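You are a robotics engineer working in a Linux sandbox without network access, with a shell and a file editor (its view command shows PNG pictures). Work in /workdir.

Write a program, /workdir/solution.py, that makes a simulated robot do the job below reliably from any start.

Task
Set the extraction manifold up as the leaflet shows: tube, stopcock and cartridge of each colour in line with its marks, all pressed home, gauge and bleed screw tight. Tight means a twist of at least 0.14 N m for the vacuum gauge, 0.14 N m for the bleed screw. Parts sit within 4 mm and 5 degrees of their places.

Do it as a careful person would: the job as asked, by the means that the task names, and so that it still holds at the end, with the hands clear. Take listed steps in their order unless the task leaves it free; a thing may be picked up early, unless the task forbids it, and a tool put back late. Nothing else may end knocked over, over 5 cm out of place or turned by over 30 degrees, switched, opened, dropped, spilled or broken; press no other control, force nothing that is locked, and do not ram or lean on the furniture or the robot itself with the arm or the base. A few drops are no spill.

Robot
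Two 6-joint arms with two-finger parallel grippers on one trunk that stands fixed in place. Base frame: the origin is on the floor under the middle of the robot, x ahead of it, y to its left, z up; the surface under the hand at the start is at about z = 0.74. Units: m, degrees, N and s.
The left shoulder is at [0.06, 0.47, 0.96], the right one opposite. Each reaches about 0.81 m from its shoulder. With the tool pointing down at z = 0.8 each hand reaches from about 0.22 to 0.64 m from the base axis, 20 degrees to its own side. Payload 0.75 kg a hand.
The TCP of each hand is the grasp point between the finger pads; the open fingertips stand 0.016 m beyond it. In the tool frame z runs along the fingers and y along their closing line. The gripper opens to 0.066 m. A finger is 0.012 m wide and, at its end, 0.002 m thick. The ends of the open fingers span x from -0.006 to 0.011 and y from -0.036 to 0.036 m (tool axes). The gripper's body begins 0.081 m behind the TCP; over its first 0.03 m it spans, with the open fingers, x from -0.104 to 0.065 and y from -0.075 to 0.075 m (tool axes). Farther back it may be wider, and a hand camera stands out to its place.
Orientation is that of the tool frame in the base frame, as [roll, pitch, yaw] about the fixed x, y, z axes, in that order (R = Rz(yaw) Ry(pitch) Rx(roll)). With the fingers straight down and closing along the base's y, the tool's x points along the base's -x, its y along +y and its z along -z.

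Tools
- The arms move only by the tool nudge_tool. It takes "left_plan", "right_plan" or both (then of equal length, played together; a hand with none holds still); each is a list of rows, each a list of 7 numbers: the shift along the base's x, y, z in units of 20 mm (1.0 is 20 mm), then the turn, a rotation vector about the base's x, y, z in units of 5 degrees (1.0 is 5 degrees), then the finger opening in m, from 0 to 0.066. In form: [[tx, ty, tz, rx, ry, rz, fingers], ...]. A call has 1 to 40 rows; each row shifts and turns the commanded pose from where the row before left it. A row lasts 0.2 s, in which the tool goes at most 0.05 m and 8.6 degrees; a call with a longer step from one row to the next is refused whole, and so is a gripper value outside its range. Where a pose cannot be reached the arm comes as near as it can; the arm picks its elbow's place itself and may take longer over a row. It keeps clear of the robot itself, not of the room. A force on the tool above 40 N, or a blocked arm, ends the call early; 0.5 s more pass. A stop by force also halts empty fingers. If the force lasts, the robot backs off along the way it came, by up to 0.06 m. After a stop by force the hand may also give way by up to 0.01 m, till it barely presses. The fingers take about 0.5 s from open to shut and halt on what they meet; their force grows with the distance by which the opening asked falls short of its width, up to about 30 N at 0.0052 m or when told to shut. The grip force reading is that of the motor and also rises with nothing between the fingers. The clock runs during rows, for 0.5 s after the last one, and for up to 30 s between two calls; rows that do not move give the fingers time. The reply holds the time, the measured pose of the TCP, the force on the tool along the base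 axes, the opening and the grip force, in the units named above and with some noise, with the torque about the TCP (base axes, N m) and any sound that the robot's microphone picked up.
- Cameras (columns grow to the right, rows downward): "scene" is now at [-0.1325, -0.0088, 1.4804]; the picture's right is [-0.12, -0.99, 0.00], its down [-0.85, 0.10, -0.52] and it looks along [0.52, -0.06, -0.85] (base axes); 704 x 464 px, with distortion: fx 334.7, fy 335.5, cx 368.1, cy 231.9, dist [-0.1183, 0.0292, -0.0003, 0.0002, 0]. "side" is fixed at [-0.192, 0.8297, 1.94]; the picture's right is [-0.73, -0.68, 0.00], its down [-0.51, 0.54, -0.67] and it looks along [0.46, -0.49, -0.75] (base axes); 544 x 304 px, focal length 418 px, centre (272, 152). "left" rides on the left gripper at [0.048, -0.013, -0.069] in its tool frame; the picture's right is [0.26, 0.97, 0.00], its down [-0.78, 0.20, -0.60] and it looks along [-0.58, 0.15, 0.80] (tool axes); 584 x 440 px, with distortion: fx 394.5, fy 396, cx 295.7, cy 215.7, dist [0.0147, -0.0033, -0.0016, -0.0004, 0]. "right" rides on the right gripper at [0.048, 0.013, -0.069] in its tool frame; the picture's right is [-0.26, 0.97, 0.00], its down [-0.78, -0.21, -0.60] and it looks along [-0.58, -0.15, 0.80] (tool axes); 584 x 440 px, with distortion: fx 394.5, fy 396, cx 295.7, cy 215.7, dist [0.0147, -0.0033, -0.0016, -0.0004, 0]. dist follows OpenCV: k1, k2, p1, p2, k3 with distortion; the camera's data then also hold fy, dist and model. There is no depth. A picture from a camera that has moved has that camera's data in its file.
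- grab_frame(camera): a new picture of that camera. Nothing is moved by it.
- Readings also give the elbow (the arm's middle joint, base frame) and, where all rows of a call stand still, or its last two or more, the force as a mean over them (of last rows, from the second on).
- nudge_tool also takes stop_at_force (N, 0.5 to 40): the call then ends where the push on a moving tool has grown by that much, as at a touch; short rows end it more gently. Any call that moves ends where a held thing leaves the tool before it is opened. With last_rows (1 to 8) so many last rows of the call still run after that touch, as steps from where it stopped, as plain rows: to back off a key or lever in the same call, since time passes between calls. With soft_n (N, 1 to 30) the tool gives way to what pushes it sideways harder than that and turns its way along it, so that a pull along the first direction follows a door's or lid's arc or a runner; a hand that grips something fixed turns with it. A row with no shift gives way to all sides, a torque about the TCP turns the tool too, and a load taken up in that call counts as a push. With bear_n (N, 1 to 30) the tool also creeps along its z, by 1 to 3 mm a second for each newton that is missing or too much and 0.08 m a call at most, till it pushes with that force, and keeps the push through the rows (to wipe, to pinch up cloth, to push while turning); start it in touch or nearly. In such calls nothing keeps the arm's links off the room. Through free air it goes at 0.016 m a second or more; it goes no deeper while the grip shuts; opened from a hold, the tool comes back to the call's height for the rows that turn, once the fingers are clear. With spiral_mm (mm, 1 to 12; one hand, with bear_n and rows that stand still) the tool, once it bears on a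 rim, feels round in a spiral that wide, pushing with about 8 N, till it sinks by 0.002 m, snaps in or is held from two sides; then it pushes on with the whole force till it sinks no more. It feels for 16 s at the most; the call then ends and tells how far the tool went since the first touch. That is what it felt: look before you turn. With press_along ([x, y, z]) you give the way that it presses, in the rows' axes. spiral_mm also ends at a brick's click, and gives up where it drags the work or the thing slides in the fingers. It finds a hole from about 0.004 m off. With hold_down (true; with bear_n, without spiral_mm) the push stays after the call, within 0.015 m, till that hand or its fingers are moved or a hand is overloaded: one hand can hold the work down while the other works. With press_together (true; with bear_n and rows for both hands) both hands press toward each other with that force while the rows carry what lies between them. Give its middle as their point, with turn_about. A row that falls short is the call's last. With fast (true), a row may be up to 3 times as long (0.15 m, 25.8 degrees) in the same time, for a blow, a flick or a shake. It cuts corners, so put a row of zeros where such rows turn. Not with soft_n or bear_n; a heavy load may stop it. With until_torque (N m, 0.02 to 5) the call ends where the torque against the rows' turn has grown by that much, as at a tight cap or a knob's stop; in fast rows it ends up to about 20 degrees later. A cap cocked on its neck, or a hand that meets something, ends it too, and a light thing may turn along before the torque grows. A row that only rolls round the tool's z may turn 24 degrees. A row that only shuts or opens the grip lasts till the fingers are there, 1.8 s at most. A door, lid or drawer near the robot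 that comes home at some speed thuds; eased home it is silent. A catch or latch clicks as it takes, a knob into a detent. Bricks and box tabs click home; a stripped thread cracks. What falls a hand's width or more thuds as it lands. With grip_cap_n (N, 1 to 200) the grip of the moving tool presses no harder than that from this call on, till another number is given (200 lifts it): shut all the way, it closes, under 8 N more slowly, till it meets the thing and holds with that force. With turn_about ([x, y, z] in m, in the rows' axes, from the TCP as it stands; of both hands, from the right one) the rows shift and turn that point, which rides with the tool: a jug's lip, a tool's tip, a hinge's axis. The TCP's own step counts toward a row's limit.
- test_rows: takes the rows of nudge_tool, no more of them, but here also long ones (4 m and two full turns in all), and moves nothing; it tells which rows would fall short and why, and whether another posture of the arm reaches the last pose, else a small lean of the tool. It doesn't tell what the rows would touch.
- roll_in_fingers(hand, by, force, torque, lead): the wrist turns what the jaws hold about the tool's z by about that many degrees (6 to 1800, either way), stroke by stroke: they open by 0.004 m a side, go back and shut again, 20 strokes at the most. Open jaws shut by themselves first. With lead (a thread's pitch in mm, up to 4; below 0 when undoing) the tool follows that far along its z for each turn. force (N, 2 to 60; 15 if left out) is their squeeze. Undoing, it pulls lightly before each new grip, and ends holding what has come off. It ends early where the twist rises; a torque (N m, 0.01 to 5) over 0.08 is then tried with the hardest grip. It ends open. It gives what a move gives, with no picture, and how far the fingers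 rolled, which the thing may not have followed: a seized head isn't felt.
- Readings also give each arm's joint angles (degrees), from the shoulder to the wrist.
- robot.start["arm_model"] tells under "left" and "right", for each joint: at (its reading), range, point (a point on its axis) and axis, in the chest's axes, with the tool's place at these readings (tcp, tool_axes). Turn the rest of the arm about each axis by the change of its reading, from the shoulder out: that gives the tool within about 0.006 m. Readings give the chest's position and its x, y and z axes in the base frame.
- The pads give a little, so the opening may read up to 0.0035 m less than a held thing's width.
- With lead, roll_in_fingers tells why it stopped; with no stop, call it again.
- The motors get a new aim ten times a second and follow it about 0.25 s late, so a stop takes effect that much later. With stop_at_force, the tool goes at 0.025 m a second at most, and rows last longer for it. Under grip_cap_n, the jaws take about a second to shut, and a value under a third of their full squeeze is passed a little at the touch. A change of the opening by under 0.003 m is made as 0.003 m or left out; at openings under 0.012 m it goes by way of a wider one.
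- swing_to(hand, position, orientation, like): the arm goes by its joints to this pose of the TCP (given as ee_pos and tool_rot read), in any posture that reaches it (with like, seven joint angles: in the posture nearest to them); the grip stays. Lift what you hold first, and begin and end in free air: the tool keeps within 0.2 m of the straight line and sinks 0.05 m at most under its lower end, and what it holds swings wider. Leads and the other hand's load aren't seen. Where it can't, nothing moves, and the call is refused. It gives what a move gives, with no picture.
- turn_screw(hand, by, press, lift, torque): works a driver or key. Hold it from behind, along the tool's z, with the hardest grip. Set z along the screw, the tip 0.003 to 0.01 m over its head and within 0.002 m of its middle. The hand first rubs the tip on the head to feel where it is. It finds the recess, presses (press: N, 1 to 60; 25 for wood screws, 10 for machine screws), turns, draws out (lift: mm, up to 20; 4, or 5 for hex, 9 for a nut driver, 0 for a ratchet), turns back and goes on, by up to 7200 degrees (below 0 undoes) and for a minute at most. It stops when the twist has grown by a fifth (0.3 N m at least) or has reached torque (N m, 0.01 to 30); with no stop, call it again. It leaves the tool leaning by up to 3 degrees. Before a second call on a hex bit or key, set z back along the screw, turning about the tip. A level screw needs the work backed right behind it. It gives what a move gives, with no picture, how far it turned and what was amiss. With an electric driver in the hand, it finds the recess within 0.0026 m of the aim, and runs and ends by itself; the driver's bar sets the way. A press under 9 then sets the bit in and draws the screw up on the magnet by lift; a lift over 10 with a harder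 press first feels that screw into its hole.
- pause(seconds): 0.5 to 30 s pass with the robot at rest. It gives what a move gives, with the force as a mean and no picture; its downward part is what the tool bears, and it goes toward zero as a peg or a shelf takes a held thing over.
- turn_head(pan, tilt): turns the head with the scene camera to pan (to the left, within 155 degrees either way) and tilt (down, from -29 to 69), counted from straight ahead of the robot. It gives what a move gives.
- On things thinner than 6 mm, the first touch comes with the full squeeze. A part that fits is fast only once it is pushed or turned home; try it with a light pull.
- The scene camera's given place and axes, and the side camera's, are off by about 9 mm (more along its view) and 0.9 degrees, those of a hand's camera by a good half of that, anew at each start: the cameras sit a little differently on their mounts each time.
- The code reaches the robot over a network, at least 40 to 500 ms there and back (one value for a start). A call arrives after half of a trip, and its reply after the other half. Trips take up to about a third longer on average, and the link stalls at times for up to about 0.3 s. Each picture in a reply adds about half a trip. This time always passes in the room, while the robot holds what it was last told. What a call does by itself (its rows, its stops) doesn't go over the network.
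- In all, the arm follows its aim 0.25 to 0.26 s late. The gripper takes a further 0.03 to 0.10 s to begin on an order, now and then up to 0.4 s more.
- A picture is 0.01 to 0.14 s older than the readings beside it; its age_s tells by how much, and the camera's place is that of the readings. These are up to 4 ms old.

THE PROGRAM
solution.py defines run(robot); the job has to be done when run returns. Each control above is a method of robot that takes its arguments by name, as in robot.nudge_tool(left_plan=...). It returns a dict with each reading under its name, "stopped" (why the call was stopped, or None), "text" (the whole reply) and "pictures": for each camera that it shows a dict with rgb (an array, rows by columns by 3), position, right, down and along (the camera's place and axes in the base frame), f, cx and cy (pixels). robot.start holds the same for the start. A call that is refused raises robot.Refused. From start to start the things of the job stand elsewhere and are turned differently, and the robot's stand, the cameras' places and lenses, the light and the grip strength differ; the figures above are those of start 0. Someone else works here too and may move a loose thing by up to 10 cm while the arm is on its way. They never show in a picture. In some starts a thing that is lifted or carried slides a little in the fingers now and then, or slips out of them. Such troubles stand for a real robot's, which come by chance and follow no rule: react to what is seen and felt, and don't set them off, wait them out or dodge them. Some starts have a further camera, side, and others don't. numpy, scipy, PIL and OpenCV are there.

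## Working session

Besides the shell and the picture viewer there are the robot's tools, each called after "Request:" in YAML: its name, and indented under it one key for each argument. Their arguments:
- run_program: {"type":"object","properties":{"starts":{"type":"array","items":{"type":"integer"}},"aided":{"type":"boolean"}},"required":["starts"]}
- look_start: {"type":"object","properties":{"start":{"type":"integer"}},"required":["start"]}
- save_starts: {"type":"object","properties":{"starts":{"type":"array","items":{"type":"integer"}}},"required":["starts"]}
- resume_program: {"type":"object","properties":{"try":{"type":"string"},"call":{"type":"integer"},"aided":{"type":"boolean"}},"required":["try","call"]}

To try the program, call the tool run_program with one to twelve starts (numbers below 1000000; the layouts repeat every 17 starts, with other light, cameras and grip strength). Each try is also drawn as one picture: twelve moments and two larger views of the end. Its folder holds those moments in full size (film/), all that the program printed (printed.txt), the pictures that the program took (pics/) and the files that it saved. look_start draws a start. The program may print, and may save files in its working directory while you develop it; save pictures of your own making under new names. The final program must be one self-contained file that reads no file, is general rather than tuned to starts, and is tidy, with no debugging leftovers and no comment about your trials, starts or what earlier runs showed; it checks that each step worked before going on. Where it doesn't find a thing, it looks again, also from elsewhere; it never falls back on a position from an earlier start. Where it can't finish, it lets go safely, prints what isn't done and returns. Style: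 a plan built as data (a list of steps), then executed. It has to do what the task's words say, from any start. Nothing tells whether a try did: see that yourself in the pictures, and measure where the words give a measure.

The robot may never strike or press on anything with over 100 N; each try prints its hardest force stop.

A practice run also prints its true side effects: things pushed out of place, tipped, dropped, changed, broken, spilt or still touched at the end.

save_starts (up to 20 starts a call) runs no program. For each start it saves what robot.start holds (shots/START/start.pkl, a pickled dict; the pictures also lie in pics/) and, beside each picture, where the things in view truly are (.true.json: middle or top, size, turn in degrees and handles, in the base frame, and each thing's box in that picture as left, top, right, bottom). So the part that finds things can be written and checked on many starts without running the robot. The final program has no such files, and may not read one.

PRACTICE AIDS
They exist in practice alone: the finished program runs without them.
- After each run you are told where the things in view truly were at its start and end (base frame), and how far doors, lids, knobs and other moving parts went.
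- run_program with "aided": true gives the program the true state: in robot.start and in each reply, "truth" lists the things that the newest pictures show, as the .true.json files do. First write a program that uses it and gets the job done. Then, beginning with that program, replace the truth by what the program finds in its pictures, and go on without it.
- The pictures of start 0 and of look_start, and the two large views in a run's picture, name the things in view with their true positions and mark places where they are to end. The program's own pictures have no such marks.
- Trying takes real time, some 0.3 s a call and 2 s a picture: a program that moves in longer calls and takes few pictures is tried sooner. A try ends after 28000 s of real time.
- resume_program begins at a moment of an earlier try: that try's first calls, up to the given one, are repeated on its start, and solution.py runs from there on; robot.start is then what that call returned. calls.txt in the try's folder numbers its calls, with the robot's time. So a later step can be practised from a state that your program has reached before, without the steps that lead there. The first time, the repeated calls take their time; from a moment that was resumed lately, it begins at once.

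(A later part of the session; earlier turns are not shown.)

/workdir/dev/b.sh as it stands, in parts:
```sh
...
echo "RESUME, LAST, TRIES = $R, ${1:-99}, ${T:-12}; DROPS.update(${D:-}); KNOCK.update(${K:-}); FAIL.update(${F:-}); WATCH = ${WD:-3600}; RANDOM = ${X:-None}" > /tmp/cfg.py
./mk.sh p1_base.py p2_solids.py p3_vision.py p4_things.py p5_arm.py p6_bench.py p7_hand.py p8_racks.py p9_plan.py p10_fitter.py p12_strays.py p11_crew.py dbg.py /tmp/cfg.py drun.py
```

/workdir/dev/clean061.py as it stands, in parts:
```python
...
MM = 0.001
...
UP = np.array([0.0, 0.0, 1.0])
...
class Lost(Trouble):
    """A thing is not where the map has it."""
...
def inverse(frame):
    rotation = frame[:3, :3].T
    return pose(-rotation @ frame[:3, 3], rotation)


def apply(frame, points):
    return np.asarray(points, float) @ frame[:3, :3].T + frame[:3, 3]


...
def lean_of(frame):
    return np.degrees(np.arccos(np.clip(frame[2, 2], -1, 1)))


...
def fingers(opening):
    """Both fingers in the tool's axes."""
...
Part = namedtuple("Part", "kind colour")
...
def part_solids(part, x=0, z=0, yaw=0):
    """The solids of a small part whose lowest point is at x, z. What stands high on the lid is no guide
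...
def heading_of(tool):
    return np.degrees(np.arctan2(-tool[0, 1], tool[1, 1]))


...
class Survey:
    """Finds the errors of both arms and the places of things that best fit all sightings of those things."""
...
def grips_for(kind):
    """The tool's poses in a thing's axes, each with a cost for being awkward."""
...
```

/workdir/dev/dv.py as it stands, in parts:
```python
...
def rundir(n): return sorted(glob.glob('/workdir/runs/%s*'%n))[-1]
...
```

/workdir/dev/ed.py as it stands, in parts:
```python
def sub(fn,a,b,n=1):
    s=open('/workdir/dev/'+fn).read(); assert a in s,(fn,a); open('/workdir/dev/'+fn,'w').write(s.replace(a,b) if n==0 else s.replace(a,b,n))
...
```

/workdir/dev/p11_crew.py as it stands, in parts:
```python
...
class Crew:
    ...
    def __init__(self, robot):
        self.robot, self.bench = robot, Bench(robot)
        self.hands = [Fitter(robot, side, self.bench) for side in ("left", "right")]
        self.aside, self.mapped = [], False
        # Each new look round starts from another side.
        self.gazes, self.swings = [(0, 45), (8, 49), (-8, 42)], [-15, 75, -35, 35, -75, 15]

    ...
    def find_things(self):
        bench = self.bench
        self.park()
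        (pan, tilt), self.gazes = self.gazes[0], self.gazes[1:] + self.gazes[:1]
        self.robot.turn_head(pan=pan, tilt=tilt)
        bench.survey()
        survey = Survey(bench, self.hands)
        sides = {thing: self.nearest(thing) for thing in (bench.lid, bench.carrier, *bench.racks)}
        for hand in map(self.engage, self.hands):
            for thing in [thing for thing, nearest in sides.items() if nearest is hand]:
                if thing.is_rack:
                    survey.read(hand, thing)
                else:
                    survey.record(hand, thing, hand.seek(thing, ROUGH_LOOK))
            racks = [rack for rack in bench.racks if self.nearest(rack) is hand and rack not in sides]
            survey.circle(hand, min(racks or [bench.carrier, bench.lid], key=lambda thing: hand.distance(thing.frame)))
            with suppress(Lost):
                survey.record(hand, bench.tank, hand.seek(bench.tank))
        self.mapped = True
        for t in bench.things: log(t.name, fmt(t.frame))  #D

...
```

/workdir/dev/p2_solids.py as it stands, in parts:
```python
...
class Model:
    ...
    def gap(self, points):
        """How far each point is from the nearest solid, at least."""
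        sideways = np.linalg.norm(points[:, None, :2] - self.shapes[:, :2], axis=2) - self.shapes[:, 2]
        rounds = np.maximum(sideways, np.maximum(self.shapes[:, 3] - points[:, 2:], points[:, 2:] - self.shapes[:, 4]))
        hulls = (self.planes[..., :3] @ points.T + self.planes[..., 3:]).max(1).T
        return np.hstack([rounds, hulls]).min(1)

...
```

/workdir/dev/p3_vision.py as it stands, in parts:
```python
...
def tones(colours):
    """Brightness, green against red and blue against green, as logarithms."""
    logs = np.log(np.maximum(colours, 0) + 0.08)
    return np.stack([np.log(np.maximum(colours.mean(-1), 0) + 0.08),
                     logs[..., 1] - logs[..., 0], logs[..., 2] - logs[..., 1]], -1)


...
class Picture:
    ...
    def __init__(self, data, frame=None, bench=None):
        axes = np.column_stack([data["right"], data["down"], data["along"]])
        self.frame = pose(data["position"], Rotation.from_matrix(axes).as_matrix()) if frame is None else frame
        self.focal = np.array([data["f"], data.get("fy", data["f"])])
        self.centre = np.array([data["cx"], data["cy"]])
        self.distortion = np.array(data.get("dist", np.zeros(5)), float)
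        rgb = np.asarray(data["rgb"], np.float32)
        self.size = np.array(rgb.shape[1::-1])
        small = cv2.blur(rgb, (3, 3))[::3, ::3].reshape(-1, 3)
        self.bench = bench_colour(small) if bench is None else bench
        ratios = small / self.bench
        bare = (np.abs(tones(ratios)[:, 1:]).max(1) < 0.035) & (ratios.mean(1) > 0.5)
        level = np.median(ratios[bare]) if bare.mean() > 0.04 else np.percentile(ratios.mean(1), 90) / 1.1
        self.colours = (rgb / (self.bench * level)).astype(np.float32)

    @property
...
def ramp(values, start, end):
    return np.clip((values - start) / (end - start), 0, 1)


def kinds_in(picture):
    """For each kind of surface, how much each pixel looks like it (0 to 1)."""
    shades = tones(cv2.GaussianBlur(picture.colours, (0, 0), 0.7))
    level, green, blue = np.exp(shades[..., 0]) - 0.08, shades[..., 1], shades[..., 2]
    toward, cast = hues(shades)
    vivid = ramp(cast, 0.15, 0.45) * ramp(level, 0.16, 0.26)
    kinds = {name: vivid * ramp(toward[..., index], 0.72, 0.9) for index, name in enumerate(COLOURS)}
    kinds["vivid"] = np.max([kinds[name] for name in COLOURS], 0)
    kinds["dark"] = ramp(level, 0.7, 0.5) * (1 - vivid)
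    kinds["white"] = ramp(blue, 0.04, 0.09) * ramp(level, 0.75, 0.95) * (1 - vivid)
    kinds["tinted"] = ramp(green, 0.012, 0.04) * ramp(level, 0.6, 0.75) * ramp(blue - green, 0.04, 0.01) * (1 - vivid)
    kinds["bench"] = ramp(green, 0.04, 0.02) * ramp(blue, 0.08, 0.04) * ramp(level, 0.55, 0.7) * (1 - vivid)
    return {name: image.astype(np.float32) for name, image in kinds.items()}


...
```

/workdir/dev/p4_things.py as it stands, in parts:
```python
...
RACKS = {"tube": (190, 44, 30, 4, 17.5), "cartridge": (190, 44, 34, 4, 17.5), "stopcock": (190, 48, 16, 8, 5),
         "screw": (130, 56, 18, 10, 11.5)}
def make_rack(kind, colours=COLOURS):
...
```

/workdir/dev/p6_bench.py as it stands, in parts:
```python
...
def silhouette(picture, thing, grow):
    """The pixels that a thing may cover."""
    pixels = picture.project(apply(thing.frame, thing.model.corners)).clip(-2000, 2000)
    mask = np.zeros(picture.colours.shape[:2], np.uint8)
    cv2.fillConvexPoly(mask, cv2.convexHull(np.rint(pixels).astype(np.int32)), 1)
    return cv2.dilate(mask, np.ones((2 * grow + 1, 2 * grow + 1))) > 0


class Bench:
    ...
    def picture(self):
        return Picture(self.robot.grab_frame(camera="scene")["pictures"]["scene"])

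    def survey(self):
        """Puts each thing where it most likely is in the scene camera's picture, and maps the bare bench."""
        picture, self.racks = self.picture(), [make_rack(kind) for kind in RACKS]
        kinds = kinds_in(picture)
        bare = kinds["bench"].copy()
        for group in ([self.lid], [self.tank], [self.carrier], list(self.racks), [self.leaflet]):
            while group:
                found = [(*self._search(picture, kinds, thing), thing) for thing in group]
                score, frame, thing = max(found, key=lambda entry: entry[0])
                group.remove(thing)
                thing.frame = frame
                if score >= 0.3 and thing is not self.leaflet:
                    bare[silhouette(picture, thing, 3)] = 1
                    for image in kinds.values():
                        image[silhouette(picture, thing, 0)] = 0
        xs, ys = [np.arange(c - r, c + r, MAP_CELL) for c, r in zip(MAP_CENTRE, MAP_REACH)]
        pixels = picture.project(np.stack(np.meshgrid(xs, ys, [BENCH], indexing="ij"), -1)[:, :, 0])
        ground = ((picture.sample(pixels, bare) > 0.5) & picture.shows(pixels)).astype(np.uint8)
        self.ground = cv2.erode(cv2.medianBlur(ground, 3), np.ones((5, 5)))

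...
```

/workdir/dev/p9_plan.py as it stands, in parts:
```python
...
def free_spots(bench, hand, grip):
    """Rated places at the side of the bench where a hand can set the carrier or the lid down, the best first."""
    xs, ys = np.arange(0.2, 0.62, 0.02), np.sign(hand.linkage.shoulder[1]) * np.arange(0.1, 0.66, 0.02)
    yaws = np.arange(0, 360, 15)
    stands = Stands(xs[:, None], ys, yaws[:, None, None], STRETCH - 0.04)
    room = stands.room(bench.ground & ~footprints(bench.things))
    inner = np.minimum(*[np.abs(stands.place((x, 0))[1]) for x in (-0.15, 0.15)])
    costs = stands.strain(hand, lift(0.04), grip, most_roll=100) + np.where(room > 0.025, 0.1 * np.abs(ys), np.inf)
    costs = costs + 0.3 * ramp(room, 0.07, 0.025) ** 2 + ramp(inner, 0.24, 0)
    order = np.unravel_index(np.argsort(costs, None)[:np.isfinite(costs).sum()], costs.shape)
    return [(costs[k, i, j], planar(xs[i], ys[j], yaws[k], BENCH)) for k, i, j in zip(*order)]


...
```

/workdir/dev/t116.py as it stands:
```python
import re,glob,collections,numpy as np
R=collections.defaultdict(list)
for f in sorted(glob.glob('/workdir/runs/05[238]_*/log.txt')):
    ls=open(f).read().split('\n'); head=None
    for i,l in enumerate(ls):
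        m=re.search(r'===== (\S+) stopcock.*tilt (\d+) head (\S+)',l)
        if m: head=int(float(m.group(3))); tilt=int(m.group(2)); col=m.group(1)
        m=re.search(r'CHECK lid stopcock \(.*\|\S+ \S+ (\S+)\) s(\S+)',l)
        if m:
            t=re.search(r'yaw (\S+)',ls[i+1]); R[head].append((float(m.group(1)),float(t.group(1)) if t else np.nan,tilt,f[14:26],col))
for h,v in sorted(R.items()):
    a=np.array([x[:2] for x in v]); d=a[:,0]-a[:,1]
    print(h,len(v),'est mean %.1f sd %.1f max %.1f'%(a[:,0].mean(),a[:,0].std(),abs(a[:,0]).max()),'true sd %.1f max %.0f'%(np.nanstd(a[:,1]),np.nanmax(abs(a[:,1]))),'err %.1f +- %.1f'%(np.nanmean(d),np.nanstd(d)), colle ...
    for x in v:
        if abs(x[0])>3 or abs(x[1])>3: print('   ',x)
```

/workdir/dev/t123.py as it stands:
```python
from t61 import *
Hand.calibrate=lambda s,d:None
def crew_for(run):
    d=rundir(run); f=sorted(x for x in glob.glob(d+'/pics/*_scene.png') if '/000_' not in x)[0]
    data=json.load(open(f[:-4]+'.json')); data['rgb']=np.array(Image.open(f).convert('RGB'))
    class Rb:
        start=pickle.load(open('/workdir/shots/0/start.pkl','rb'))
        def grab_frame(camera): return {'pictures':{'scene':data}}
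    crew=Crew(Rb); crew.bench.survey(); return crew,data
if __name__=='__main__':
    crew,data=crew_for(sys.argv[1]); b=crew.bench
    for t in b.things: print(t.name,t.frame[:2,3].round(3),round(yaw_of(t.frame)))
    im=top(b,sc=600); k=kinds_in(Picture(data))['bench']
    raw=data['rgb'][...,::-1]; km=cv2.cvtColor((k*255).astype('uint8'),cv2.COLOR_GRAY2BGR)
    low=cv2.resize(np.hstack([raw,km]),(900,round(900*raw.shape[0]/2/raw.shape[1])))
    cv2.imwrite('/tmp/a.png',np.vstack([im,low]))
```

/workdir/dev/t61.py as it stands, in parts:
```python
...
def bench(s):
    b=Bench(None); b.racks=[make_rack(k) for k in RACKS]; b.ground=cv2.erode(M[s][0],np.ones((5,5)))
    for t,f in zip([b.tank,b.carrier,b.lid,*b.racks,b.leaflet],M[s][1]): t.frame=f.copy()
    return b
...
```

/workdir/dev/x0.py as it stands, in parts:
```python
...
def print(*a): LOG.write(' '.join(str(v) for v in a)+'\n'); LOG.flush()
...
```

```bash
cd /workdir/dev; cat > /tmp/e.py <<'EOF'
from ed import *
sub('p3_vision.py','''        self.colours = (rgb / (self.bench * level)).astype(np.float32)
''','''        self.colours, self.red = (rgb / (self.bench * level)).astype(np.float32), rgb[..., 0]
''')
sub('p3_vision.py','''    """For each kind of surface, how much each pixel looks like it (0 to 1)."""
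    shades = tones(cv2.GaussianBlur(picture.colours, (0, 0), 0.7))
    level, green, blue = np.exp(shades[..., 0]) - 0.08, shades[..., 1], shades[..., 2]
''','''    """For each kind of surface, how much each pixel looks like it (0 to 1). Where the red is burnt out,
    the bare bench seems as green as glass."""
    shades = tones(cv2.GaussianBlur(picture.colours, (0, 0), 0.7))
    level, blue = np.exp(shades[..., 0]) - 0.08, shades[..., 2]
    green = shades[..., 1] * ramp(cv2.blur(picture.red, (3, 3)), 252, 246)
''')
sub('p6_bench.py','''    def survey(self):
        """Puts each thing where it most likely is in the scene camera's picture, and maps the bare bench."""
        picture, self.racks = self.picture(), [make_rack(kind) for kind in RACKS]
        kinds = kinds_in(picture)
''','''    def survey(self, tank_elsewhere=False):
        """Puts each thing where it most likely is in the scene camera's picture, and maps the bare bench."""
        picture, self.racks = self.picture(), [make_rack(kind) for kind in RACKS]
        kinds = kinds_in(picture)
        if tank_elsewhere:
            kinds["tinted"][silhouette(picture, self.tank, 15)] = 0
''')
sub('p11_crew.py','''        self.aside, self.mapped = [], False
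''','''        self.aside, self.mapped, self.tank_missed = [], False, False
''')
sub('p11_crew.py','''        bench.survey()
        survey = Survey(bench, self.hands)
''','''        bench.survey(self.tank_missed)
        survey, self.tank_missed = Survey(bench, self.hands), False
''')
sub('p11_crew.py','''        self.mapped = True
''','''        if all(sighting.thing is not bench.tank for sighting in survey.sightings):
            self.tank_missed = True
            raise Lost(bench.tank)
        self.mapped = True
''')
sub('p9_plan.py','''np.where(room > 0.025, 0.1 * np.abs(ys), np.inf)
    costs = costs + 0.3 * ramp(room, 0.07, 0.025) ** 2 + ramp(inner, 0.24, 0)
''','''np.where(room > 0.005, 0.1 * np.abs(ys), np.inf)
    costs = costs + 0.3 * ramp(room, 0.07, 0.025) ** 2 + 3 * ramp(room, 0.025, 0.005) + ramp(inner, 0.24, 0)
''')
EOF
PYTHONPATH=.:$PYTHONPATH python /tmp/e.py; cat t61.py | head -40; grep -n "stopcock" p4_things.py; sed -n 1,110p p4_things.py
```

```text
# top view of layouts
from fl import *
import sys
M=pickle.load(open('maps.pkl','rb'))
def top(b,extra=(),sc=420):
    im=np.full((int(.8*sc),int(1.5*sc),3),90,np.uint8)
    g=cv2.resize(b.ground[::-1,::-1],(im.shape[1],im.shape[0]),interpolation=0); im[g>0]=220
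    P=lambda p:(int((0.75-p[1])*sc),int((0.9-p[0])*sc))
    for t in b.things:
        c=apply(t.frame,t.outline()); cv2.polylines(im,[np.array([P(p) for p in c])],True,(0,0,255) if t is b.tank else (0,0,0),1,cv2.LINE_AA)
        cv2.putText(im,t.name[:4],P(t.frame[:3,3]+(0,.03,0)),0,.4,(200,0,0),1,cv2.LINE_AA)
        cv2.line(im,P(t.frame[:3,3]),P(apply(t.frame,(0,-.04,0))),(0,150,0),1)
    for f in extra:
        c=apply(f,b.tank.outline()); cv2.polylines(im,[np.array([P(p) for p in c])],True,(255,0,255),1,cv2.LINE_AA)
    for y in (.47,-.47):
        for r in (.5,.6): cv2.circle(im,P((.06,y)),int(r*sc),(0,160,255),1,cv2.LINE_AA)
    return im
def bench(s):
    b=Bench(None); b.racks=[make_rack(k) for k in RACKS]; b.ground=cv2.erode(M[s][0],np.ones((5,5)))
    for t,f in zip([b.tank,b.carrier,b.lid,*b.racks,b.leaflet],M[s][1]): t.frame=f.copy()
    return b
if __name__=='__main__':
    L=[int(a) for a in sys.argv[1:]]; ims=[top(bench(s)) for s in L]
    for im,s in zip(ims,L): cv2.putText(im,str(s),(5,20),0,.7,(0,255,255),2)
    if len(ims)%2: ims.append(ims[0]*0)
    cv2.imwrite('/tmp/a.png',np.vstack([np.hstack(ims[i:i+2]) for i in range(0,len(ims),2)]))
9:SEATS = {"tube": 4, "gauge": THREAD_START, "bleed screw": THREAD_START, "stopcock": 42, "cartridge": 70}
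10:BANDS = {"tube": 62, "cartridge": 59, "stopcock": 17}
20:    """The inverse of seat_at; only a stopcock has a direction."""
21:    return seat[0, 3] / MM, seat[2, 3] / MM, yaw_of(seat) * (part.kind == "stopcock")
34:        return Cylinder(x, 0, diameter, z + bottom, z + top, look, trust * (z <= SEATS["stopcock"]))
42:    if part.kind == "stopcock":
190:RACKS = {"tube": (190, 44, 30, 4, 17.5), "cartridge": (190, 44, 34, 4, 17.5), "stopcock": (190, 48, 16, 8, 5),
# ----------------------------------------------------------------------------------------------
# The things on the bench (sizes in mm; each has its origin under its middle)
# ----------------------------------------------------------------------------------------------

Part = namedtuple("Part", "kind colour")
GAUGE, BLEED = Part("gauge", "black"), Part("bleed screw", "brass")
PORT_PITCH, RACK_PITCH = 34, 37
THREAD_X, THREAD_START, THREAD_END = 116, 48.5, 42.3
SEATS = {"tube": 4, "gauge": THREAD_START, "bleed screw": THREAD_START, "stopcock": 42, "cartridge": 70}
BANDS = {"tube": 62, "cartridge": 59, "stopcock": 17}
TANK_FLOOR, TANK_RIM, LID_LEGS, LID_TOP, CARRIER_TOP = 6, 95, 28, 50, 51
STACKING = {"tank": 0.0, "carrier": TANK_FLOOR * MM, "lid": (TANK_RIM - LID_LEGS) * MM}


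def seat_at(x, z, yaw=0):
    return planar(x * MM, 0, yaw, z * MM)


def seat_of(part, seat):
    """The inverse of seat_at; only a stopcock has a direction."""
    return seat[0, 3] / MM, seat[2, 3] / MM, yaw_of(seat) * (part.kind == "stopcock")


def seat_for(part):
    """Where a part belongs, on the carrier or on the lid."""
    x = (COLOURS.index(part.colour) - 2) * PORT_PITCH if part.kind in BANDS else THREAD_X * (1 - 2 * (part == GAUGE))
    return seat_at(x, SEATS[part.kind])


def part_solids(part, x=0, z=0, yaw=0):
    """The solids of a small part whose lowest point is at x, z. What stands high on the lid is no guide
    to the lid's pose."""
    def ring(diameter, bottom, top, look, trust=1.0):
        return Cylinder(x, 0, diameter, z + bottom, z + top, look, trust * (z <= SEATS["stopcock"]))

    if part.kind == "tube":
        return [ring(15, 2, 8, "clear", 0), ring(16, 8, 50, "clear", 0.5), ring(16, 50, 73.5, part.colour),
                ring(16, 73.5, 75, "clear", 0.2)]
    if part.kind == "cartridge":
        return [ring(4, 0, 10, "clear", 0.3), ring(16, 12, 46, "clear", 0.5), ring(16, 46, 72, part.colour),
                ring(20, 72.5, 74, "clear", 0.2)]
    if part.kind == "stopcock":
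        handle = [box(2.8, (-14.6, -10.7), (10.4, 25.5), part.colour), box(6, (-10.7, 0), (15, 21), part.colour, 0)]
        return [ring(4, 0, 8, "white", 0.3), ring(12, 8, 26, part.colour), ring(12, 26, 36, "white"),
                *[Hull(apply(seat_at(x, z, yaw), s.corners) / MM, s.look, s.trust) for s in handle]]
    stem = [ring(8, 0, 8, "brass", 0), ring(13, 8, 17, "brass", 0)]
    if part.kind == "gauge":
        return stem + [ring(40, 17, 34, "black"), ring(37.5, 34, 35, "black"), ring(35.8, 35, 35, "white")]
    return stem + [ring(25.6, 17, 28.3, "brass"), ring(24.6, 28.3, 29, "brass")]


class Thing:
    """Something that stands on the bench, with the small parts that it holds."""

    def __init__(self, name, size, solids, probes, walls=None):
        self.name, self.size, self.solids, self.own_probes = name, size, solids, probes
        self.walls = walls
        self.holds = {}
        self.frame = None
        self.stack = [self]
        self._models = {}

    @property
    def is_rack(self):
        return self.name.endswith("rack")

    @property
    def bulk(self):
        """What a hand must keep clear of."""
        return self.walls or self.model

    def outline(self, margin=0.0):
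        """The corners of its footprint, in its own axes."""
        half = np.array(self.size[:2]) * MM / 2 + margin
        return np.array([(x * half[0], y * half[1], 0) for x, y in ((1, 1), (-1, 1), (-1, -1), (1, -1))])

    @property
    def model(self):
        key = frozenset(self.holds.items())
        if key not in self._models:
            parts = [solid for part, seat in self.holds.items() for solid in part_solids(part, *seat)]
            self._models[key] = Model(self.solids + parts)
        return self._models[key]

    @property
    def probes(self):
        """Points of the thing, with the kind of surface that shows there."""
        marks = {kind: (height, "vivid") for kind, height in BANDS.items()}
        marks.update({"gauge": (35, "white"), "bleed screw": (27, "yellow")})
        return self.own_probes + [(x, 0, z + marks[part.kind][0], marks[part.kind][1], 2)
                                  for part, (x, z, *_) in self.holds.items()]

    def move_to(self, frame):
        """Shifts and turns it on the map, with all that it stands on or that stands on it."""
        change = frame @ inverse(self.frame)
        for thing in self.stack:
            x, y, _ = apply(change, thing.frame[:3, 3])
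            thing.frame = planar(x, y, yaw_of(change), thing.frame[2, 3]) @ pose(rotation=thing.frame[:3, :3])

    def carry(self, thing):
        thing.stack = self.stack
        self.stack.append(thing)

    @contextmanager
    def lacking(self, part):
        """Leaves one part out for a while."""
        holds, self.holds = self.holds, {other: seat for other, seat in self.holds.items() if other != part}
        try:
            yield
        finally:
```

```bash
cd /workdir/dev; ./b.sh >/dev/null 2>&1; cat b.sh; cat > t125.py <<'EOF'
# survey on all runs' scene pictures against the truth
from t123 import *
import re
def truth_of(d):
    return None
runs=sorted(glob.glob('/workdir/runs/06[01]_*'))
print(runs[:2])
print(os.listdir(rundir('061_start136')))
EOF
python t125.py; grep -n "def rundir" -A6 *.py | head -12
```

```text
#!/bin/bash
# [D='{"red tube":[12]}'] [X='3,["tube","lid"]'] [K='{"red tube":5}'] [F='{"red tube":3,"red tube/rack":2}'] [T=tries] b.sh [last step] [run call] -> dev solution.py
cd /workdir/dev; R=None; [ -n "$2" ] && R="'$(ls -d /workdir/runs/$2*/ | tail -1)ck$3.pkl'"
echo "RESUME, LAST, TRIES = $R, ${1:-99}, ${T:-12}; DROPS.update(${D:-}); KNOCK.update(${K:-}); FAIL.update(${F:-}); WATCH = ${WD:-3600}; RANDOM = ${X:-None}" > /tmp/cfg.py
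./mk.sh p1_base.py p2_solids.py p3_vision.py p4_things.py p5_arm.py p6_bench.py p7_hand.py p8_racks.py p9_plan.py p10_fitter.py p12_strays.py p11_crew.py dbg.py /tmp/cfg.py drun.py
['/workdir/runs/060_start123', '/workdir/runs/060_start124']
dv.py:6:def rundir(n): return sorted(glob.glob('/workdir/runs/%s*'%n))[-1]
dv.py-7-def pics(n):
dv.py-8-    out={}
dv.py-9-    for t,r in pickle.load(open(rundir(n)+'/log.pkl','rb')):
dv.py-10-        for c,p in r.get('pictures',{}).items(): out[t]=(c,p,r)
dv.py-11-    return out
dv.py-12-def overlay(pic,fits,sc=1,flip=True,tag=''):Traceback (most recent call last):
  File "/workdir/dev/t125.py", line 8, in <module>
    print(os.listdir(rundir('061_start136')))
          ^^
NameError: name 'os' is not defined. Did you forget to import 'os'?
```

```bash
cd /workdir/dev; cat p5_arm.py
```

```text
# ----------------------------------------------------------------------------------------------
# The arms
# ----------------------------------------------------------------------------------------------

WIDEST = 0.066
# Its weight lets each joint sag below its command, and friction leaves it some play about that.
SAG = np.radians([0.0, -0.9, -0.5, 0.0, 0.1, 0.0])
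PLAY = np.radians([0.14, 1.2, 0.25, 0.17, 0.3, 0.15])
SAG_DOUBT = np.radians([0.08, 0.4, 0.3, 0.3, 0.3, 0.1])
STIFFNESS = np.degrees([3.3, 3.3, 4.9, 2.0, 2.0, 2.0])
# How much the end of a move scatters, and how far off the command may be after a call led by force.
SCATTER = np.r_[[0.7 * MM] * 3, np.radians([0.14] * 3)]
AIM_DOUBT = np.r_[[8 * MM] * 3, np.radians([1.0] * 3)]


def spin(axis, angle):
    return turn(np.eye(3)[axis] * angle)


def heading_of(tool):
    return np.degrees(np.arctan2(-tool[0, 1], tool[1, 1]))


class Linkage:
    """The geometry of an arm: waist, shoulder, elbow and a spherical wrist. Its limits leave a margin, and
    keep the wrist from flipping over."""

    def __init__(self, start, side):
        model = start["arm_model"][side]
        points = np.array(model["point"])
        self.shoulder = np.array(start["chest position"]) + points[1]
        self.upper, self.fore, self.hand = np.linalg.norm(
            np.diff([points[1], points[3], points[5], model["tcp"]], axis=0), axis=1)
        self.crank = np.arccos((points[3] - points[1])[2] / self.upper) * np.sign(
            np.cross(UP, points[3] - points[1]) @ model["axis"][1]) - np.radians(model["at"][1])
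        self.limits = np.radians(np.delete(model["range"], 2, 0) + np.array([8, -8]))
        self.limits[3], self.limits[4, 0] = np.radians((-120, 120)), np.radians(10)

    def tool(self, joints):
        waist = spin(2, joints[0])
        upper, fore = waist @ spin(1, joints[1] + self.crank), waist @ spin(1, joints[1] + joints[2])
        rotation = fore @ spin(2, joints[3]) @ spin(1, joints[4]) @ spin(2, joints[5])
        return pose(self.shoulder + self.upper * upper[:, 2] + self.fore * fore[:, 2] + self.hand * rotation[:, 2],
                    rotation)

    def stretch(self, tools):
        """The wrist's distance from the shoulder, as a share of the most there can be."""
        wrists = tools[..., :3, 3] - self.hand * tools[..., :3, 2]
        return np.linalg.norm(wrists - self.shoulder, axis=-1) / (self.upper + self.fore)

    def excess(self, joints):
        """How far each joint is beyond its limits."""
        return joints - np.clip(joints, *self.limits.T)

    def joints(self, tool):
        x, y, z = tool[:3, 3] - self.hand * tool[:3, 2] - self.shoulder
        distance = min(np.sqrt(x * x + y * y + z * z), 0.998 * (self.upper + self.fore))
        slope = np.arctan2(np.hypot(x, y), z)
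        upper = slope - np.arccos((distance ** 2 + self.upper ** 2 - self.fore ** 2) / (2 * distance * self.upper))
        fore = slope + np.arccos((distance ** 2 + self.fore ** 2 - self.upper ** 2) / (2 * distance * self.fore))
        waist = np.arctan2(y, x)
        wrist = (spin(2, waist) @ spin(1, fore)).T @ tool[:3, :3]
        return np.array([waist, upper - self.crank, fore - upper + self.crank, np.arctan2(wrist[1, 2], wrist[0, 2]),
                         np.arccos(np.clip(wrist[2, 2], -1, 1)), np.arctan2(wrist[2, 1], -wrist[2, 0])])

    def jacobian(self, joints):
        base = self.tool(joints)
        moved = [self.tool(joints + 1e-5 * axis) for axis in np.eye(6)]
        steps = [np.r_[m[:3, 3] - base[:3, 3], turn_vector(m[:3, :3] @ base[:3, :3].T)] for m in moved]
        return np.array(steps).T / 1e-5

    def route(self, start, end):
        """Poses from start to end: on a straight line if the joints allow it, and else by the joints."""
        line = self.between(start, end, 20 * MM)
        joints = np.array([self.joints(tool) for tool in [start] + line])
        if np.abs(self.excess(joints)).max() < np.radians(2) and np.abs(np.diff(joints, axis=0)).max() < np.radians(20):
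            return [start] + line
        count = int(np.abs(joints[-1] - joints[0]).max() / np.radians(4)) + 2
        return [self.tool(between) for between in np.linspace(joints[0], joints[-1], count)]

    def between(self, start, end, step):
        """Poses from start to end, turning the way round that the wrist allows."""
        rolled = self.joints(end) - self.joints(start)
        swing = np.degrees(rolled[0] - rolled[5])
        swing = np.radians(swing + wrap(heading_of(end) - heading_of(start) - swing))
        rest = turn_vector(spin(2, -swing) @ end[:3, :3] @ start[:3, :3].T)
        shift = end[:3, 3] - start[:3, 3]
        count = int(max(np.linalg.norm(shift), 0.27 * np.hypot(swing, np.linalg.norm(rest))) / step) + 1
        return [pose(start[:3, 3] + t * shift, spin(2, t * swing) @ turn(t * rest) @ start[:3, :3])
                for t in np.arange(1, count + 1) / count]


class Arm:
    """Moves one arm to poses. Its joints stand off their readings by offsets, and its shoulder off its
    given place by a shift. A Kalman filter follows the sag and the play of the joints, and the error in
    what it takes the standing command to be."""

    def __init__(self, robot, side):
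        self.robot, self.side = robot, side
        self.linkage = Linkage(robot.start, side)
        self.offsets, self.shift, self.snapped = np.zeros(6), np.zeros(3), False
        self.drags = []
        self.note(robot.start)
        self.opening, self.sag, self.play = WIDEST, SAG, PLAY
        self.doubt = np.diag(np.r_[SAG_DOUBT, 0.3 * PLAY, np.zeros(6)] ** 2)
        self.forget_aim()

    def note(self, reply):
        rotation = Rotation.from_euler("xyz", reply[self.side + "_tool_rot"], degrees=True).as_matrix()
        self.joints = self.linkage.joints(pose(reply[self.side + "_ee_pos"] + self.shift, rotation)) + self.offsets
        self.tool = self.linkage.tool(self.joints)
        self.width, self.reply = reply[self.side + "_grip_width"], reply
        self.listen(reply)
        return reply

    def listen(self, reply):
        self.snapped = self.snapped or "snap" in reply.get("text", "")

    def correct(self, offsets, shift):
        self.sag = self.sag - (offsets - self.offsets)
        self.linkage.shoulder = self.linkage.shoulder + shift - self.shift
        self.aim = pose(shift - self.shift) @ self.aim
        self.offsets, self.shift = offsets, shift
        self.note(self.reply)

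    def forget_aim(self):
        """For when the robot has moved its command by itself."""
        self.aim = self.linkage.tool(self.joints + self.sag)
        self.doubt[12:], self.doubt[:, 12:] = 0, 0
        self.doubt[12:, 12:] = np.diag(AIM_DOUBT ** 2)

    def send(self, aims, **options):
        """Commands one pose after the other; returns why the robot stopped, if it did."""
        rows = []
        for aim in aims:
            shift, swing = aim[:3, 3] - self.aim[:3, 3], turn_vector(aim[:3, :3] @ self.aim[:3, :3].T)
            parts = int(max(np.linalg.norm(shift) / 0.048, np.degrees(np.linalg.norm(swing)) / 8.3)) + 1
            rows += [[*map(float, np.r_[shift / 0.02, np.degrees(swing) / 5] / parts), self.opening]] * parts
            self.aim = aim
        for first in range(0, len(rows), 40):
            reply = self.note(self.robot.nudge_tool(**{self.side + "_plan": rows[first:first + 40]}, **options))
            if reply["stopped"] or "out of reach" in reply["text"]:
                self.forget_aim()
                return reply["stopped"] or "out of reach"
        return None

    def glide(self, *targets, step=25 * MM, free=True, **options):
        """Goes through the targets on straight lines. In free air the miss at the end is learnt from."""
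        path = [self.tool]
        for target in targets:
            path += self.linkage.between(path[-1], target, step)
        began, last, way, aims = self.joints, self.joints, np.zeros(6), []
        for joints in map(self.linkage.joints, path[1:]):
            moving = np.abs(joints - last) > np.radians(0.06)
            way = np.where(moving, np.sign(joints - last), way)
            if not aims:
                aims.append(self.linkage.tool(last + self.sag + 0.8 * way * self.play))
            last = np.where(moving, joints, last)
            aims.append(self.linkage.tool(last + self.sag + way * self.play))
        stopped = self.send(aims + aims[-1:], **options)
        change = min(np.abs(self.joints - began).max() / np.radians(40), 1)
        self.doubt[:12, :12] += np.diag(np.r_[SAG_DOUBT, 0.2 * PLAY] ** 2) * (change ** 2 + 0.003)
        self.drags += [self.support] * free
        if free and not stopped and not self.resting:
            moved = self.joints - began
            self._learn(np.where(way, way, np.sign(moved) * (np.abs(moved) > np.radians(0.2))))
        return stopped

    @property
    def support(self):
        return self.reply[self.side + "_contact_force"][2]

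    @property
    def resting(self):
        """Whether more than the friction of its joints holds the hand up."""
        return self.support > 5 + max(5, np.percentile(self.drags, 80))

    def _learn(self, way):
        """A joint that has just moved stands at one end of its play."""
        known, to_joints = way != 0, np.linalg.inv(self.linkage.jacobian(self.joints))
        slopes = np.hstack([np.eye(6), np.diag(way), -to_joints])[known]
        surprise = (self.linkage.joints(self.aim) - self.joints - self.sag - way * self.play)[known]
        noise = (to_joints * SCATTER ** 2) @ to_joints.T + np.eye(6) * np.radians(0.07) ** 2
        gain = self.doubt @ slopes.T @ np.linalg.inv(slopes @ self.doubt @ slopes.T + noise[np.ix_(known, known)])
        sag, play, shift, swing = np.split(gain @ surprise, [6, 12, 15])
        self.doubt = self.doubt - gain @ slopes @ self.doubt
        self.sag, self.play = self.sag + sag, np.clip(self.play + play, 0.2 * PLAY, 3 * PLAY)
        self.aim = pose(self.aim[:3, 3] + shift, turn(swing) @ self.aim[:3, :3])

    def miss(self, target, point=(0, 0, 0)):
        """How far a point of the tool is from where the target puts it; height counts half, and a
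        degree as a millimetre."""
        swing = np.degrees(np.linalg.norm(turn_vector(target[:3, :3] @ self.tool[:3, :3].T)))
        return max(np.linalg.norm((apply(target, point) - apply(self.tool, point)) * (1, 1, 0.5)), swing * MM)

    def go(self, *targets, within=2 * MM, step=25 * MM, point=(0, 0, 0)):
        """Glides through the targets and corrects until the last one is met."""
        for attempt in range(6):
            if attempt and (self.resting or self.miss(targets[-1], point) < within):
                break
            stopped = self.glide(*(targets[-1:] if attempt else targets), step=step)
            if stopped:
                raise Trouble(f"the {self.side} arm was stopped: {stopped}")

    def grip(self, opening, **options):
        self.opening = float(np.clip(opening, 0, WIDEST))
        self.send([self.aim], **options)

    def flex(self, force):
        """How far the joints give when the tool pushes straight down with a force."""
        return -force * self.linkage.jacobian(self.joints)[2] / STIFFNESS

    def push(self, tool, force):
        """Moves a little way to a pose and leans down there with a force, the shoulder leading."""
        joints = self.linkage.joints(tool)
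        way = np.sign(joints - self.joints) * (np.abs(joints - self.joints) > np.radians(0.1))
        way[1] = 1
        return self.send([self.linkage.tool(joints + self.sag + way * self.play + self.flex(share * force))
                          for share in (0, 0, 0.35, 0.7, 1, 1)])

    def ease(self):
        self.send([self.linkage.tool(self.joints + self.sag - 0.3 * self.play * np.eye(6)[1])] * 2)

    def roll(self, angles, force=0.0, **options):
        """Rolls the wrist clockwise through the angles; returns whether it was stopped, and the twist it feels."""
        joints = self.linkage.joints(self.aim) + self.flex(force)
        stopped = self.send([self.linkage.tool(joints + np.eye(6)[5] * np.radians(a)) for a in angles], **options)
        return stopped, -np.dot(self.reply[self.side + "_torque"], self.tool[:3, 2])
```

```bash
cd /workdir/dev; grep -n "^def box" -A8 p2_solids.py; cat > t126.py <<'EOF'
from t61 import *
h=[s for s in part_solids(Part('stopcock','red'))][3:]
pts=[]
for s in h:
    c=s.corners; lo,hi=c.min(0),c.max(0)
    pts+=list(product(*[np.linspace(a,b,7) for a,b in zip(lo,hi)]))
pts=np.array(pts); pts=pts[np.hypot(pts[:,0],pts[:,1])>6.2*MM]
F=fingers(11*MM)
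print('slide      ',[0,3,6,9,12])
for g,a in grips_for('stopcock'):
    hd=heading_of(g); t=180-lean_of(g)
    if hd<0: continue
    print('%4.0f %3.0f'%(hd,t),[round(float(F.gap(apply(inverse(g),pts+UP*s*MM)).min()*1e3),1) for s in (0,3,6,9,12)])
EOF
python t126.py; python t116.py; ls /workdir/runs/061_start139 /workdir/runs/058*| head -40
```

```text
84:def box(xs, ys, zs, look, trust=1.0):
85-    """A box between the given limits in mm; a single number stands for a width about zero."""
86-    xs, ys, zs = [(-v / 2, v / 2) if np.isscalar(v) else v for v in (xs, ys, zs)]
87-    return Hull([(x, y, z) for x in xs for y in ys for z in zs], look, trust)
88-
89-
90-class Model:
91-    """Solids that are fixed to one another."""
92-
slide       [0, 3, 6, 9, 12]
  90   0 [2.7, 2.7, 2.7, 2.9, 3.2]
  90  10 [3.5, 3.0, 3.0, 3.1, 3.3]
  90  20 [4.0, 3.1, 3.1, 3.2, 3.5]
  90  28 [4.2, 3.3, 3.3, 3.4, 3.6]
  90  35 [4.1, 3.4, 3.4, 3.5, 3.8]
  90  42 [3.8, 3.5, 3.5, 3.6, 3.9]
  78   0 [1.9, 1.5, 1.5, 1.5, 1.8]
  78  10 [2.8, 1.7, 1.7, 1.7, 1.8]
  78  20 [3.4, 1.8, 1.8, 1.7, 1.7]
  78  28 [3.6, 1.9, 1.8, 1.8, 1.8]
  78  35 [3.2, 2.1, 1.8, 1.8, 1.8]
  78  42 [3.1, 2.0, 1.8, 1.8, 1.9]
 102   0 [1.9, 1.5, 1.5, 1.5, 1.8]
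 102  10 [2.8, 1.7, 1.7, 1.7, 1.8]
 102  20 [3.4, 1.8, 1.8, 1.7, 1.7]
 102  28 [3.6, 1.9, 1.8, 1.8, 1.8]
 102  35 [3.2, 2.1, 1.8, 1.8, 1.8]
 102  42 [3.1, 2.0, 1.8, 1.8, 1.9]
  65   0 [0.8, 0.2, 0.2, 0.2, 0.2]
  65  10 [1.7, 0.6, 0.4, 0.2, 0.2]
  65  20 [2.4, 0.8, 0.5, 0.1, -0.2]
  65  28 [2.7, 0.8, 0.2, -0.3, -0.3]
  65  35 [2.2, 0.7, 0.2, -0.2, -0.2]
  65  42 [1.4, 0.4, -0.2, -0.2, -0.2]
 115   0 [0.8, 0.2, 0.2, 0.2, 0.2]
 115  10 [1.7, 0.6, 0.4, 0.2, 0.2]
 115  20 [2.4, 0.8, 0.5, 0.1, -0.2]
 115  28 [2.7, 0.8, 0.2, -0.3, -0.3]
 115  35 [2.2, 0.7, 0.2, -0.2, -0.2]
 115  42 [1.4, 0.4, -0.2, -0.2, -0.2]
-90 2 est mean 0.0 sd 0.0 max 0.0 true sd 0.0 max 1 err -1.0 +- 0.0 Counter({28: 1, 20: 1})
78 9 est mean 0.6 sd 0.8 max 1.5 true sd 0.9 max 2 err -0.1 +- 0.5 Counter({0: 9})
90 33 est mean 0.1 sd 0.7 max 1.9 true sd 0.7 max 2 err -0.5 +- 0.4 Counter({0: 20, 10: 6, 20: 4, 42: 2, 35: 1})
102 69 est mean -0.4 sd 0.7 max 1.9 true sd 0.7 max 2 err -0.1 +- 0.7 Counter({0: 37, 10: 23, 20: 8, 28: 1})
115 24 est mean 0.8 sd 1.1 max 4.2 true sd 1.4 max 4 err 0.4 +- 0.6 Counter({10: 13, 20: 10, 28: 1})
    (4.2, 4.0, 28, '052_start73/', 'red')
    (3.0, 4.0, 10, '053_start101', 'yellow')
/workdir/runs/058_start104:
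calls.txt
ck0.pkl
ck105.pkl
ck131.pkl
ck161.pkl
ck178.pkl
ck193.pkl
ck198.pkl
ck205.pkl
ck227.pkl
ck260.pkl
ck286.pkl
ck311.pkl
ck340.pkl
ck367.pkl
ck39.pkl
ck420.pkl
ck448.pkl
ck52.pkl
ck531.pkl
ck570.pkl
ck597.pkl
ck622.pkl
ck648.pkl
ck661.pkl
ck666.pkl
ck675.pkl
ck680.pkl
ck689.pkl
ck694.pkl
ck715.pkl
ck743.pkl
ck769.pkl
ck79.pkl
ck799.pkl
ck829.pkl
ck857.pkl
ck884.pkl
ck909.pkl
```

```bash
cd /workdir/dev; cat t122.py; cat fl.py | head -30; cat t93.py 2>/dev/null | head -5
```

```text
from t61 import *
Hand.calibrate=lambda s,d:None
class Rb: start=pickle.load(open('/workdir/shots/0/start.pkl','rb'))
def plan(s,over={},new=True):
    B=dict(G['TANK_BULK'])
    if not new: G['TANK_BULK']=dict(B,carrier=(),lid=())
    crew=Crew(Rb); b=crew.bench; b.racks=[make_rack(k) for k in RACKS]; b.ground=cv2.erode(M[s][0],np.ones((5,5)))
    for t,f in zip([b.tank,b.carrier,b.lid,*b.racks,b.leaflet],M[s][1]): t.frame=planar(*over[t.name],BENCH) if t.name in over else f.copy()
    out=[]
    def shift(h,tank,wall,frames): tank.move_to(frames[-1]); out.append('m(%.2f %.2f %.0f)'%(*frames[-1][:2,3],yaw_of(frames[-1])))
    def aside(thing):
        c=crew.choose([Errand(thing.name,thing,None,thing,np.eye(4))]); thing.frame=None
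        thing.frame=free_spots(b,c.hand,c.grip)[0][1]; crew.aside.append(thing); out.append('aside '+thing.name)
    for h in crew.hands: h.shift_tank=lambda *a,h=h: shift(h,*a)
    crew.engage=lambda h:h; crew.set_aside=aside
    G['log']=lambda *a: out.append(a[0][5:]) if a[0].startswith('COST') and not out else None
    try:
        for kind in ('carrier','tube','lid'):
            crew.bring_tank(kind); c=crew.choose(errands_for(b)[kind]); out.append('[%s %.2f]'%(kind,c.cost))
            if kind!='tube': t=getattr(b,kind); t.frame=b.tank.frame@c.seat; b.tank.carry(t)
            else:
                r=[r for r in b.racks if r.name.startswith('tube')][0]; r.holds={}
        crew.bring_tank('stopcock')
    except Trouble as t: out.append(str(t))
    G['TANK_BULK']=B
    print(s,'new' if new else 'old',*out,flush=True)
if __name__=='__main__':
  for a in sys.argv[1:]:
    over={}
    if a=='129': s=10; over={'tank':(.459,-.129,168),'carrier':(.275,.111,76),'lid':(.288,-.394,-83),'tube rack':(.377,.191,-91),'cartridge rack':(.544,.211,-75),'stopcock rack':(.398,-.314,-87)}
    elif a=='129b': s=10; over={'tank':(.32,-.055,-102),'carrier':(.275,.111,76),'lid':(.288,-.394,-83),'tube rack':(.377,.191,-91),'cartridge rack':(.544,.211,-75),'stopcock rack':(.398,-.314,-87)}
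    else: s=int(a)
    for new in (False,True): plan(s,over,new)
# loader for fits.pkl: L=Run('030_start0'); L.fits ; L.picture(rec)
from dv import *
import re
G={'__name__':'sol'}
load('p1_base.py','p2_solids.py','p3_vision.py','p4_things.py','p5_arm.py','p6_bench.py','p7_hand.py','p8_racks.py','p9_plan.py','p10_fitter.py','p11_crew.py','p12_strays.py',g=G)
G.update(log=lambda *a:None, fmt=lambda f:'', rel=lambda *a:None, truth=lambda *a:None, checkpoint=lambda c:None)
globals().update({k:v for k,v in G.items() if not k.startswith('__')})
class U(pickle.Unpickler):
    def persistent_load(self,p): return None if p=='robot' else G[p]
class Run:
    def __init__(s,n):
        s.d=rundir(n); s.fits=U(open(s.d+'/fits.pkl','rb')).load()
        s.files=sorted([f for f in glob.glob(s.d+'/pics/*.png') if '/000_' not in f],key=lambda f:int(re.search(r'(\d+)_[^/]*$',f).group(1)))
    def by(s,n): return [r for r in s.fits if r['n']==n]
    def data(s,k):
        f=s.files[k]; d=json.load(open(f[:-4]+'.json')); d['rgb']=np.array(Image.open(f).convert('RGB')); return d
    def raw(s,n): return s.data(s.by(n)[0]['k'])['rgb'][::-1,::-1]
    def picture(s,r): return Picture(s.data(r['k']),r['frame'],r['bench'])
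    def ck(s,c): return U(open(s.d+'/ck%d.pkl'%c,'rb')).load()[0]
def draw(pic,model,frame,box,sc=4,gamma=0.7):
    """raw crop (unflipped box x0,y0,x1,y1 in flipped coordinates) with all model edge points"""
    im=np.clip(pic.colours*pic.bench*(170/pic.bench.mean()),0,255); im=(255*(im/255)**gamma).astype('uint8')[::-1,::-1]
    x0,y0,x1,y1=box; im=np.ascontiguousarray(cv2.resize(im[y0:y1,x0:x1],None,fx=sc,fy=sc,interpolation=cv2.INTER_CUBIC))
    if model is not None:
        px=pic.size-1-pic.project(apply(frame,model.edges(apply(inverse(frame),pic.eye))[0]))
        for p in px: cv2.circle(im,tuple(int(v) for v in ((p-(x0,y0)+0.5)*sc-0.5)*16),22,(0,255,255),-1,cv2.LINE_AA,4)
    return im
def around(pic,model,frame,m=14):
    px=pic.size-1-pic.project(apply(frame,model.corners)); lo=np.maximum(px.min(0)-m,0).astype(int); hi=np.minimum(px.max(0)+m,pic.size).astype(int)
    return (*lo,*hi)
from fl import *
L=Run('052_start77'); c=L.ck(57); b=c.bench
for t in b.things: print(t.name,(t.frame[:3,3]*1e3).round(),round(yaw_of(t.frame)))
h=c.hands[0]; e=errands_for(b)['carrier'][0]
for grip,aw in grips_for('carrier'):
```

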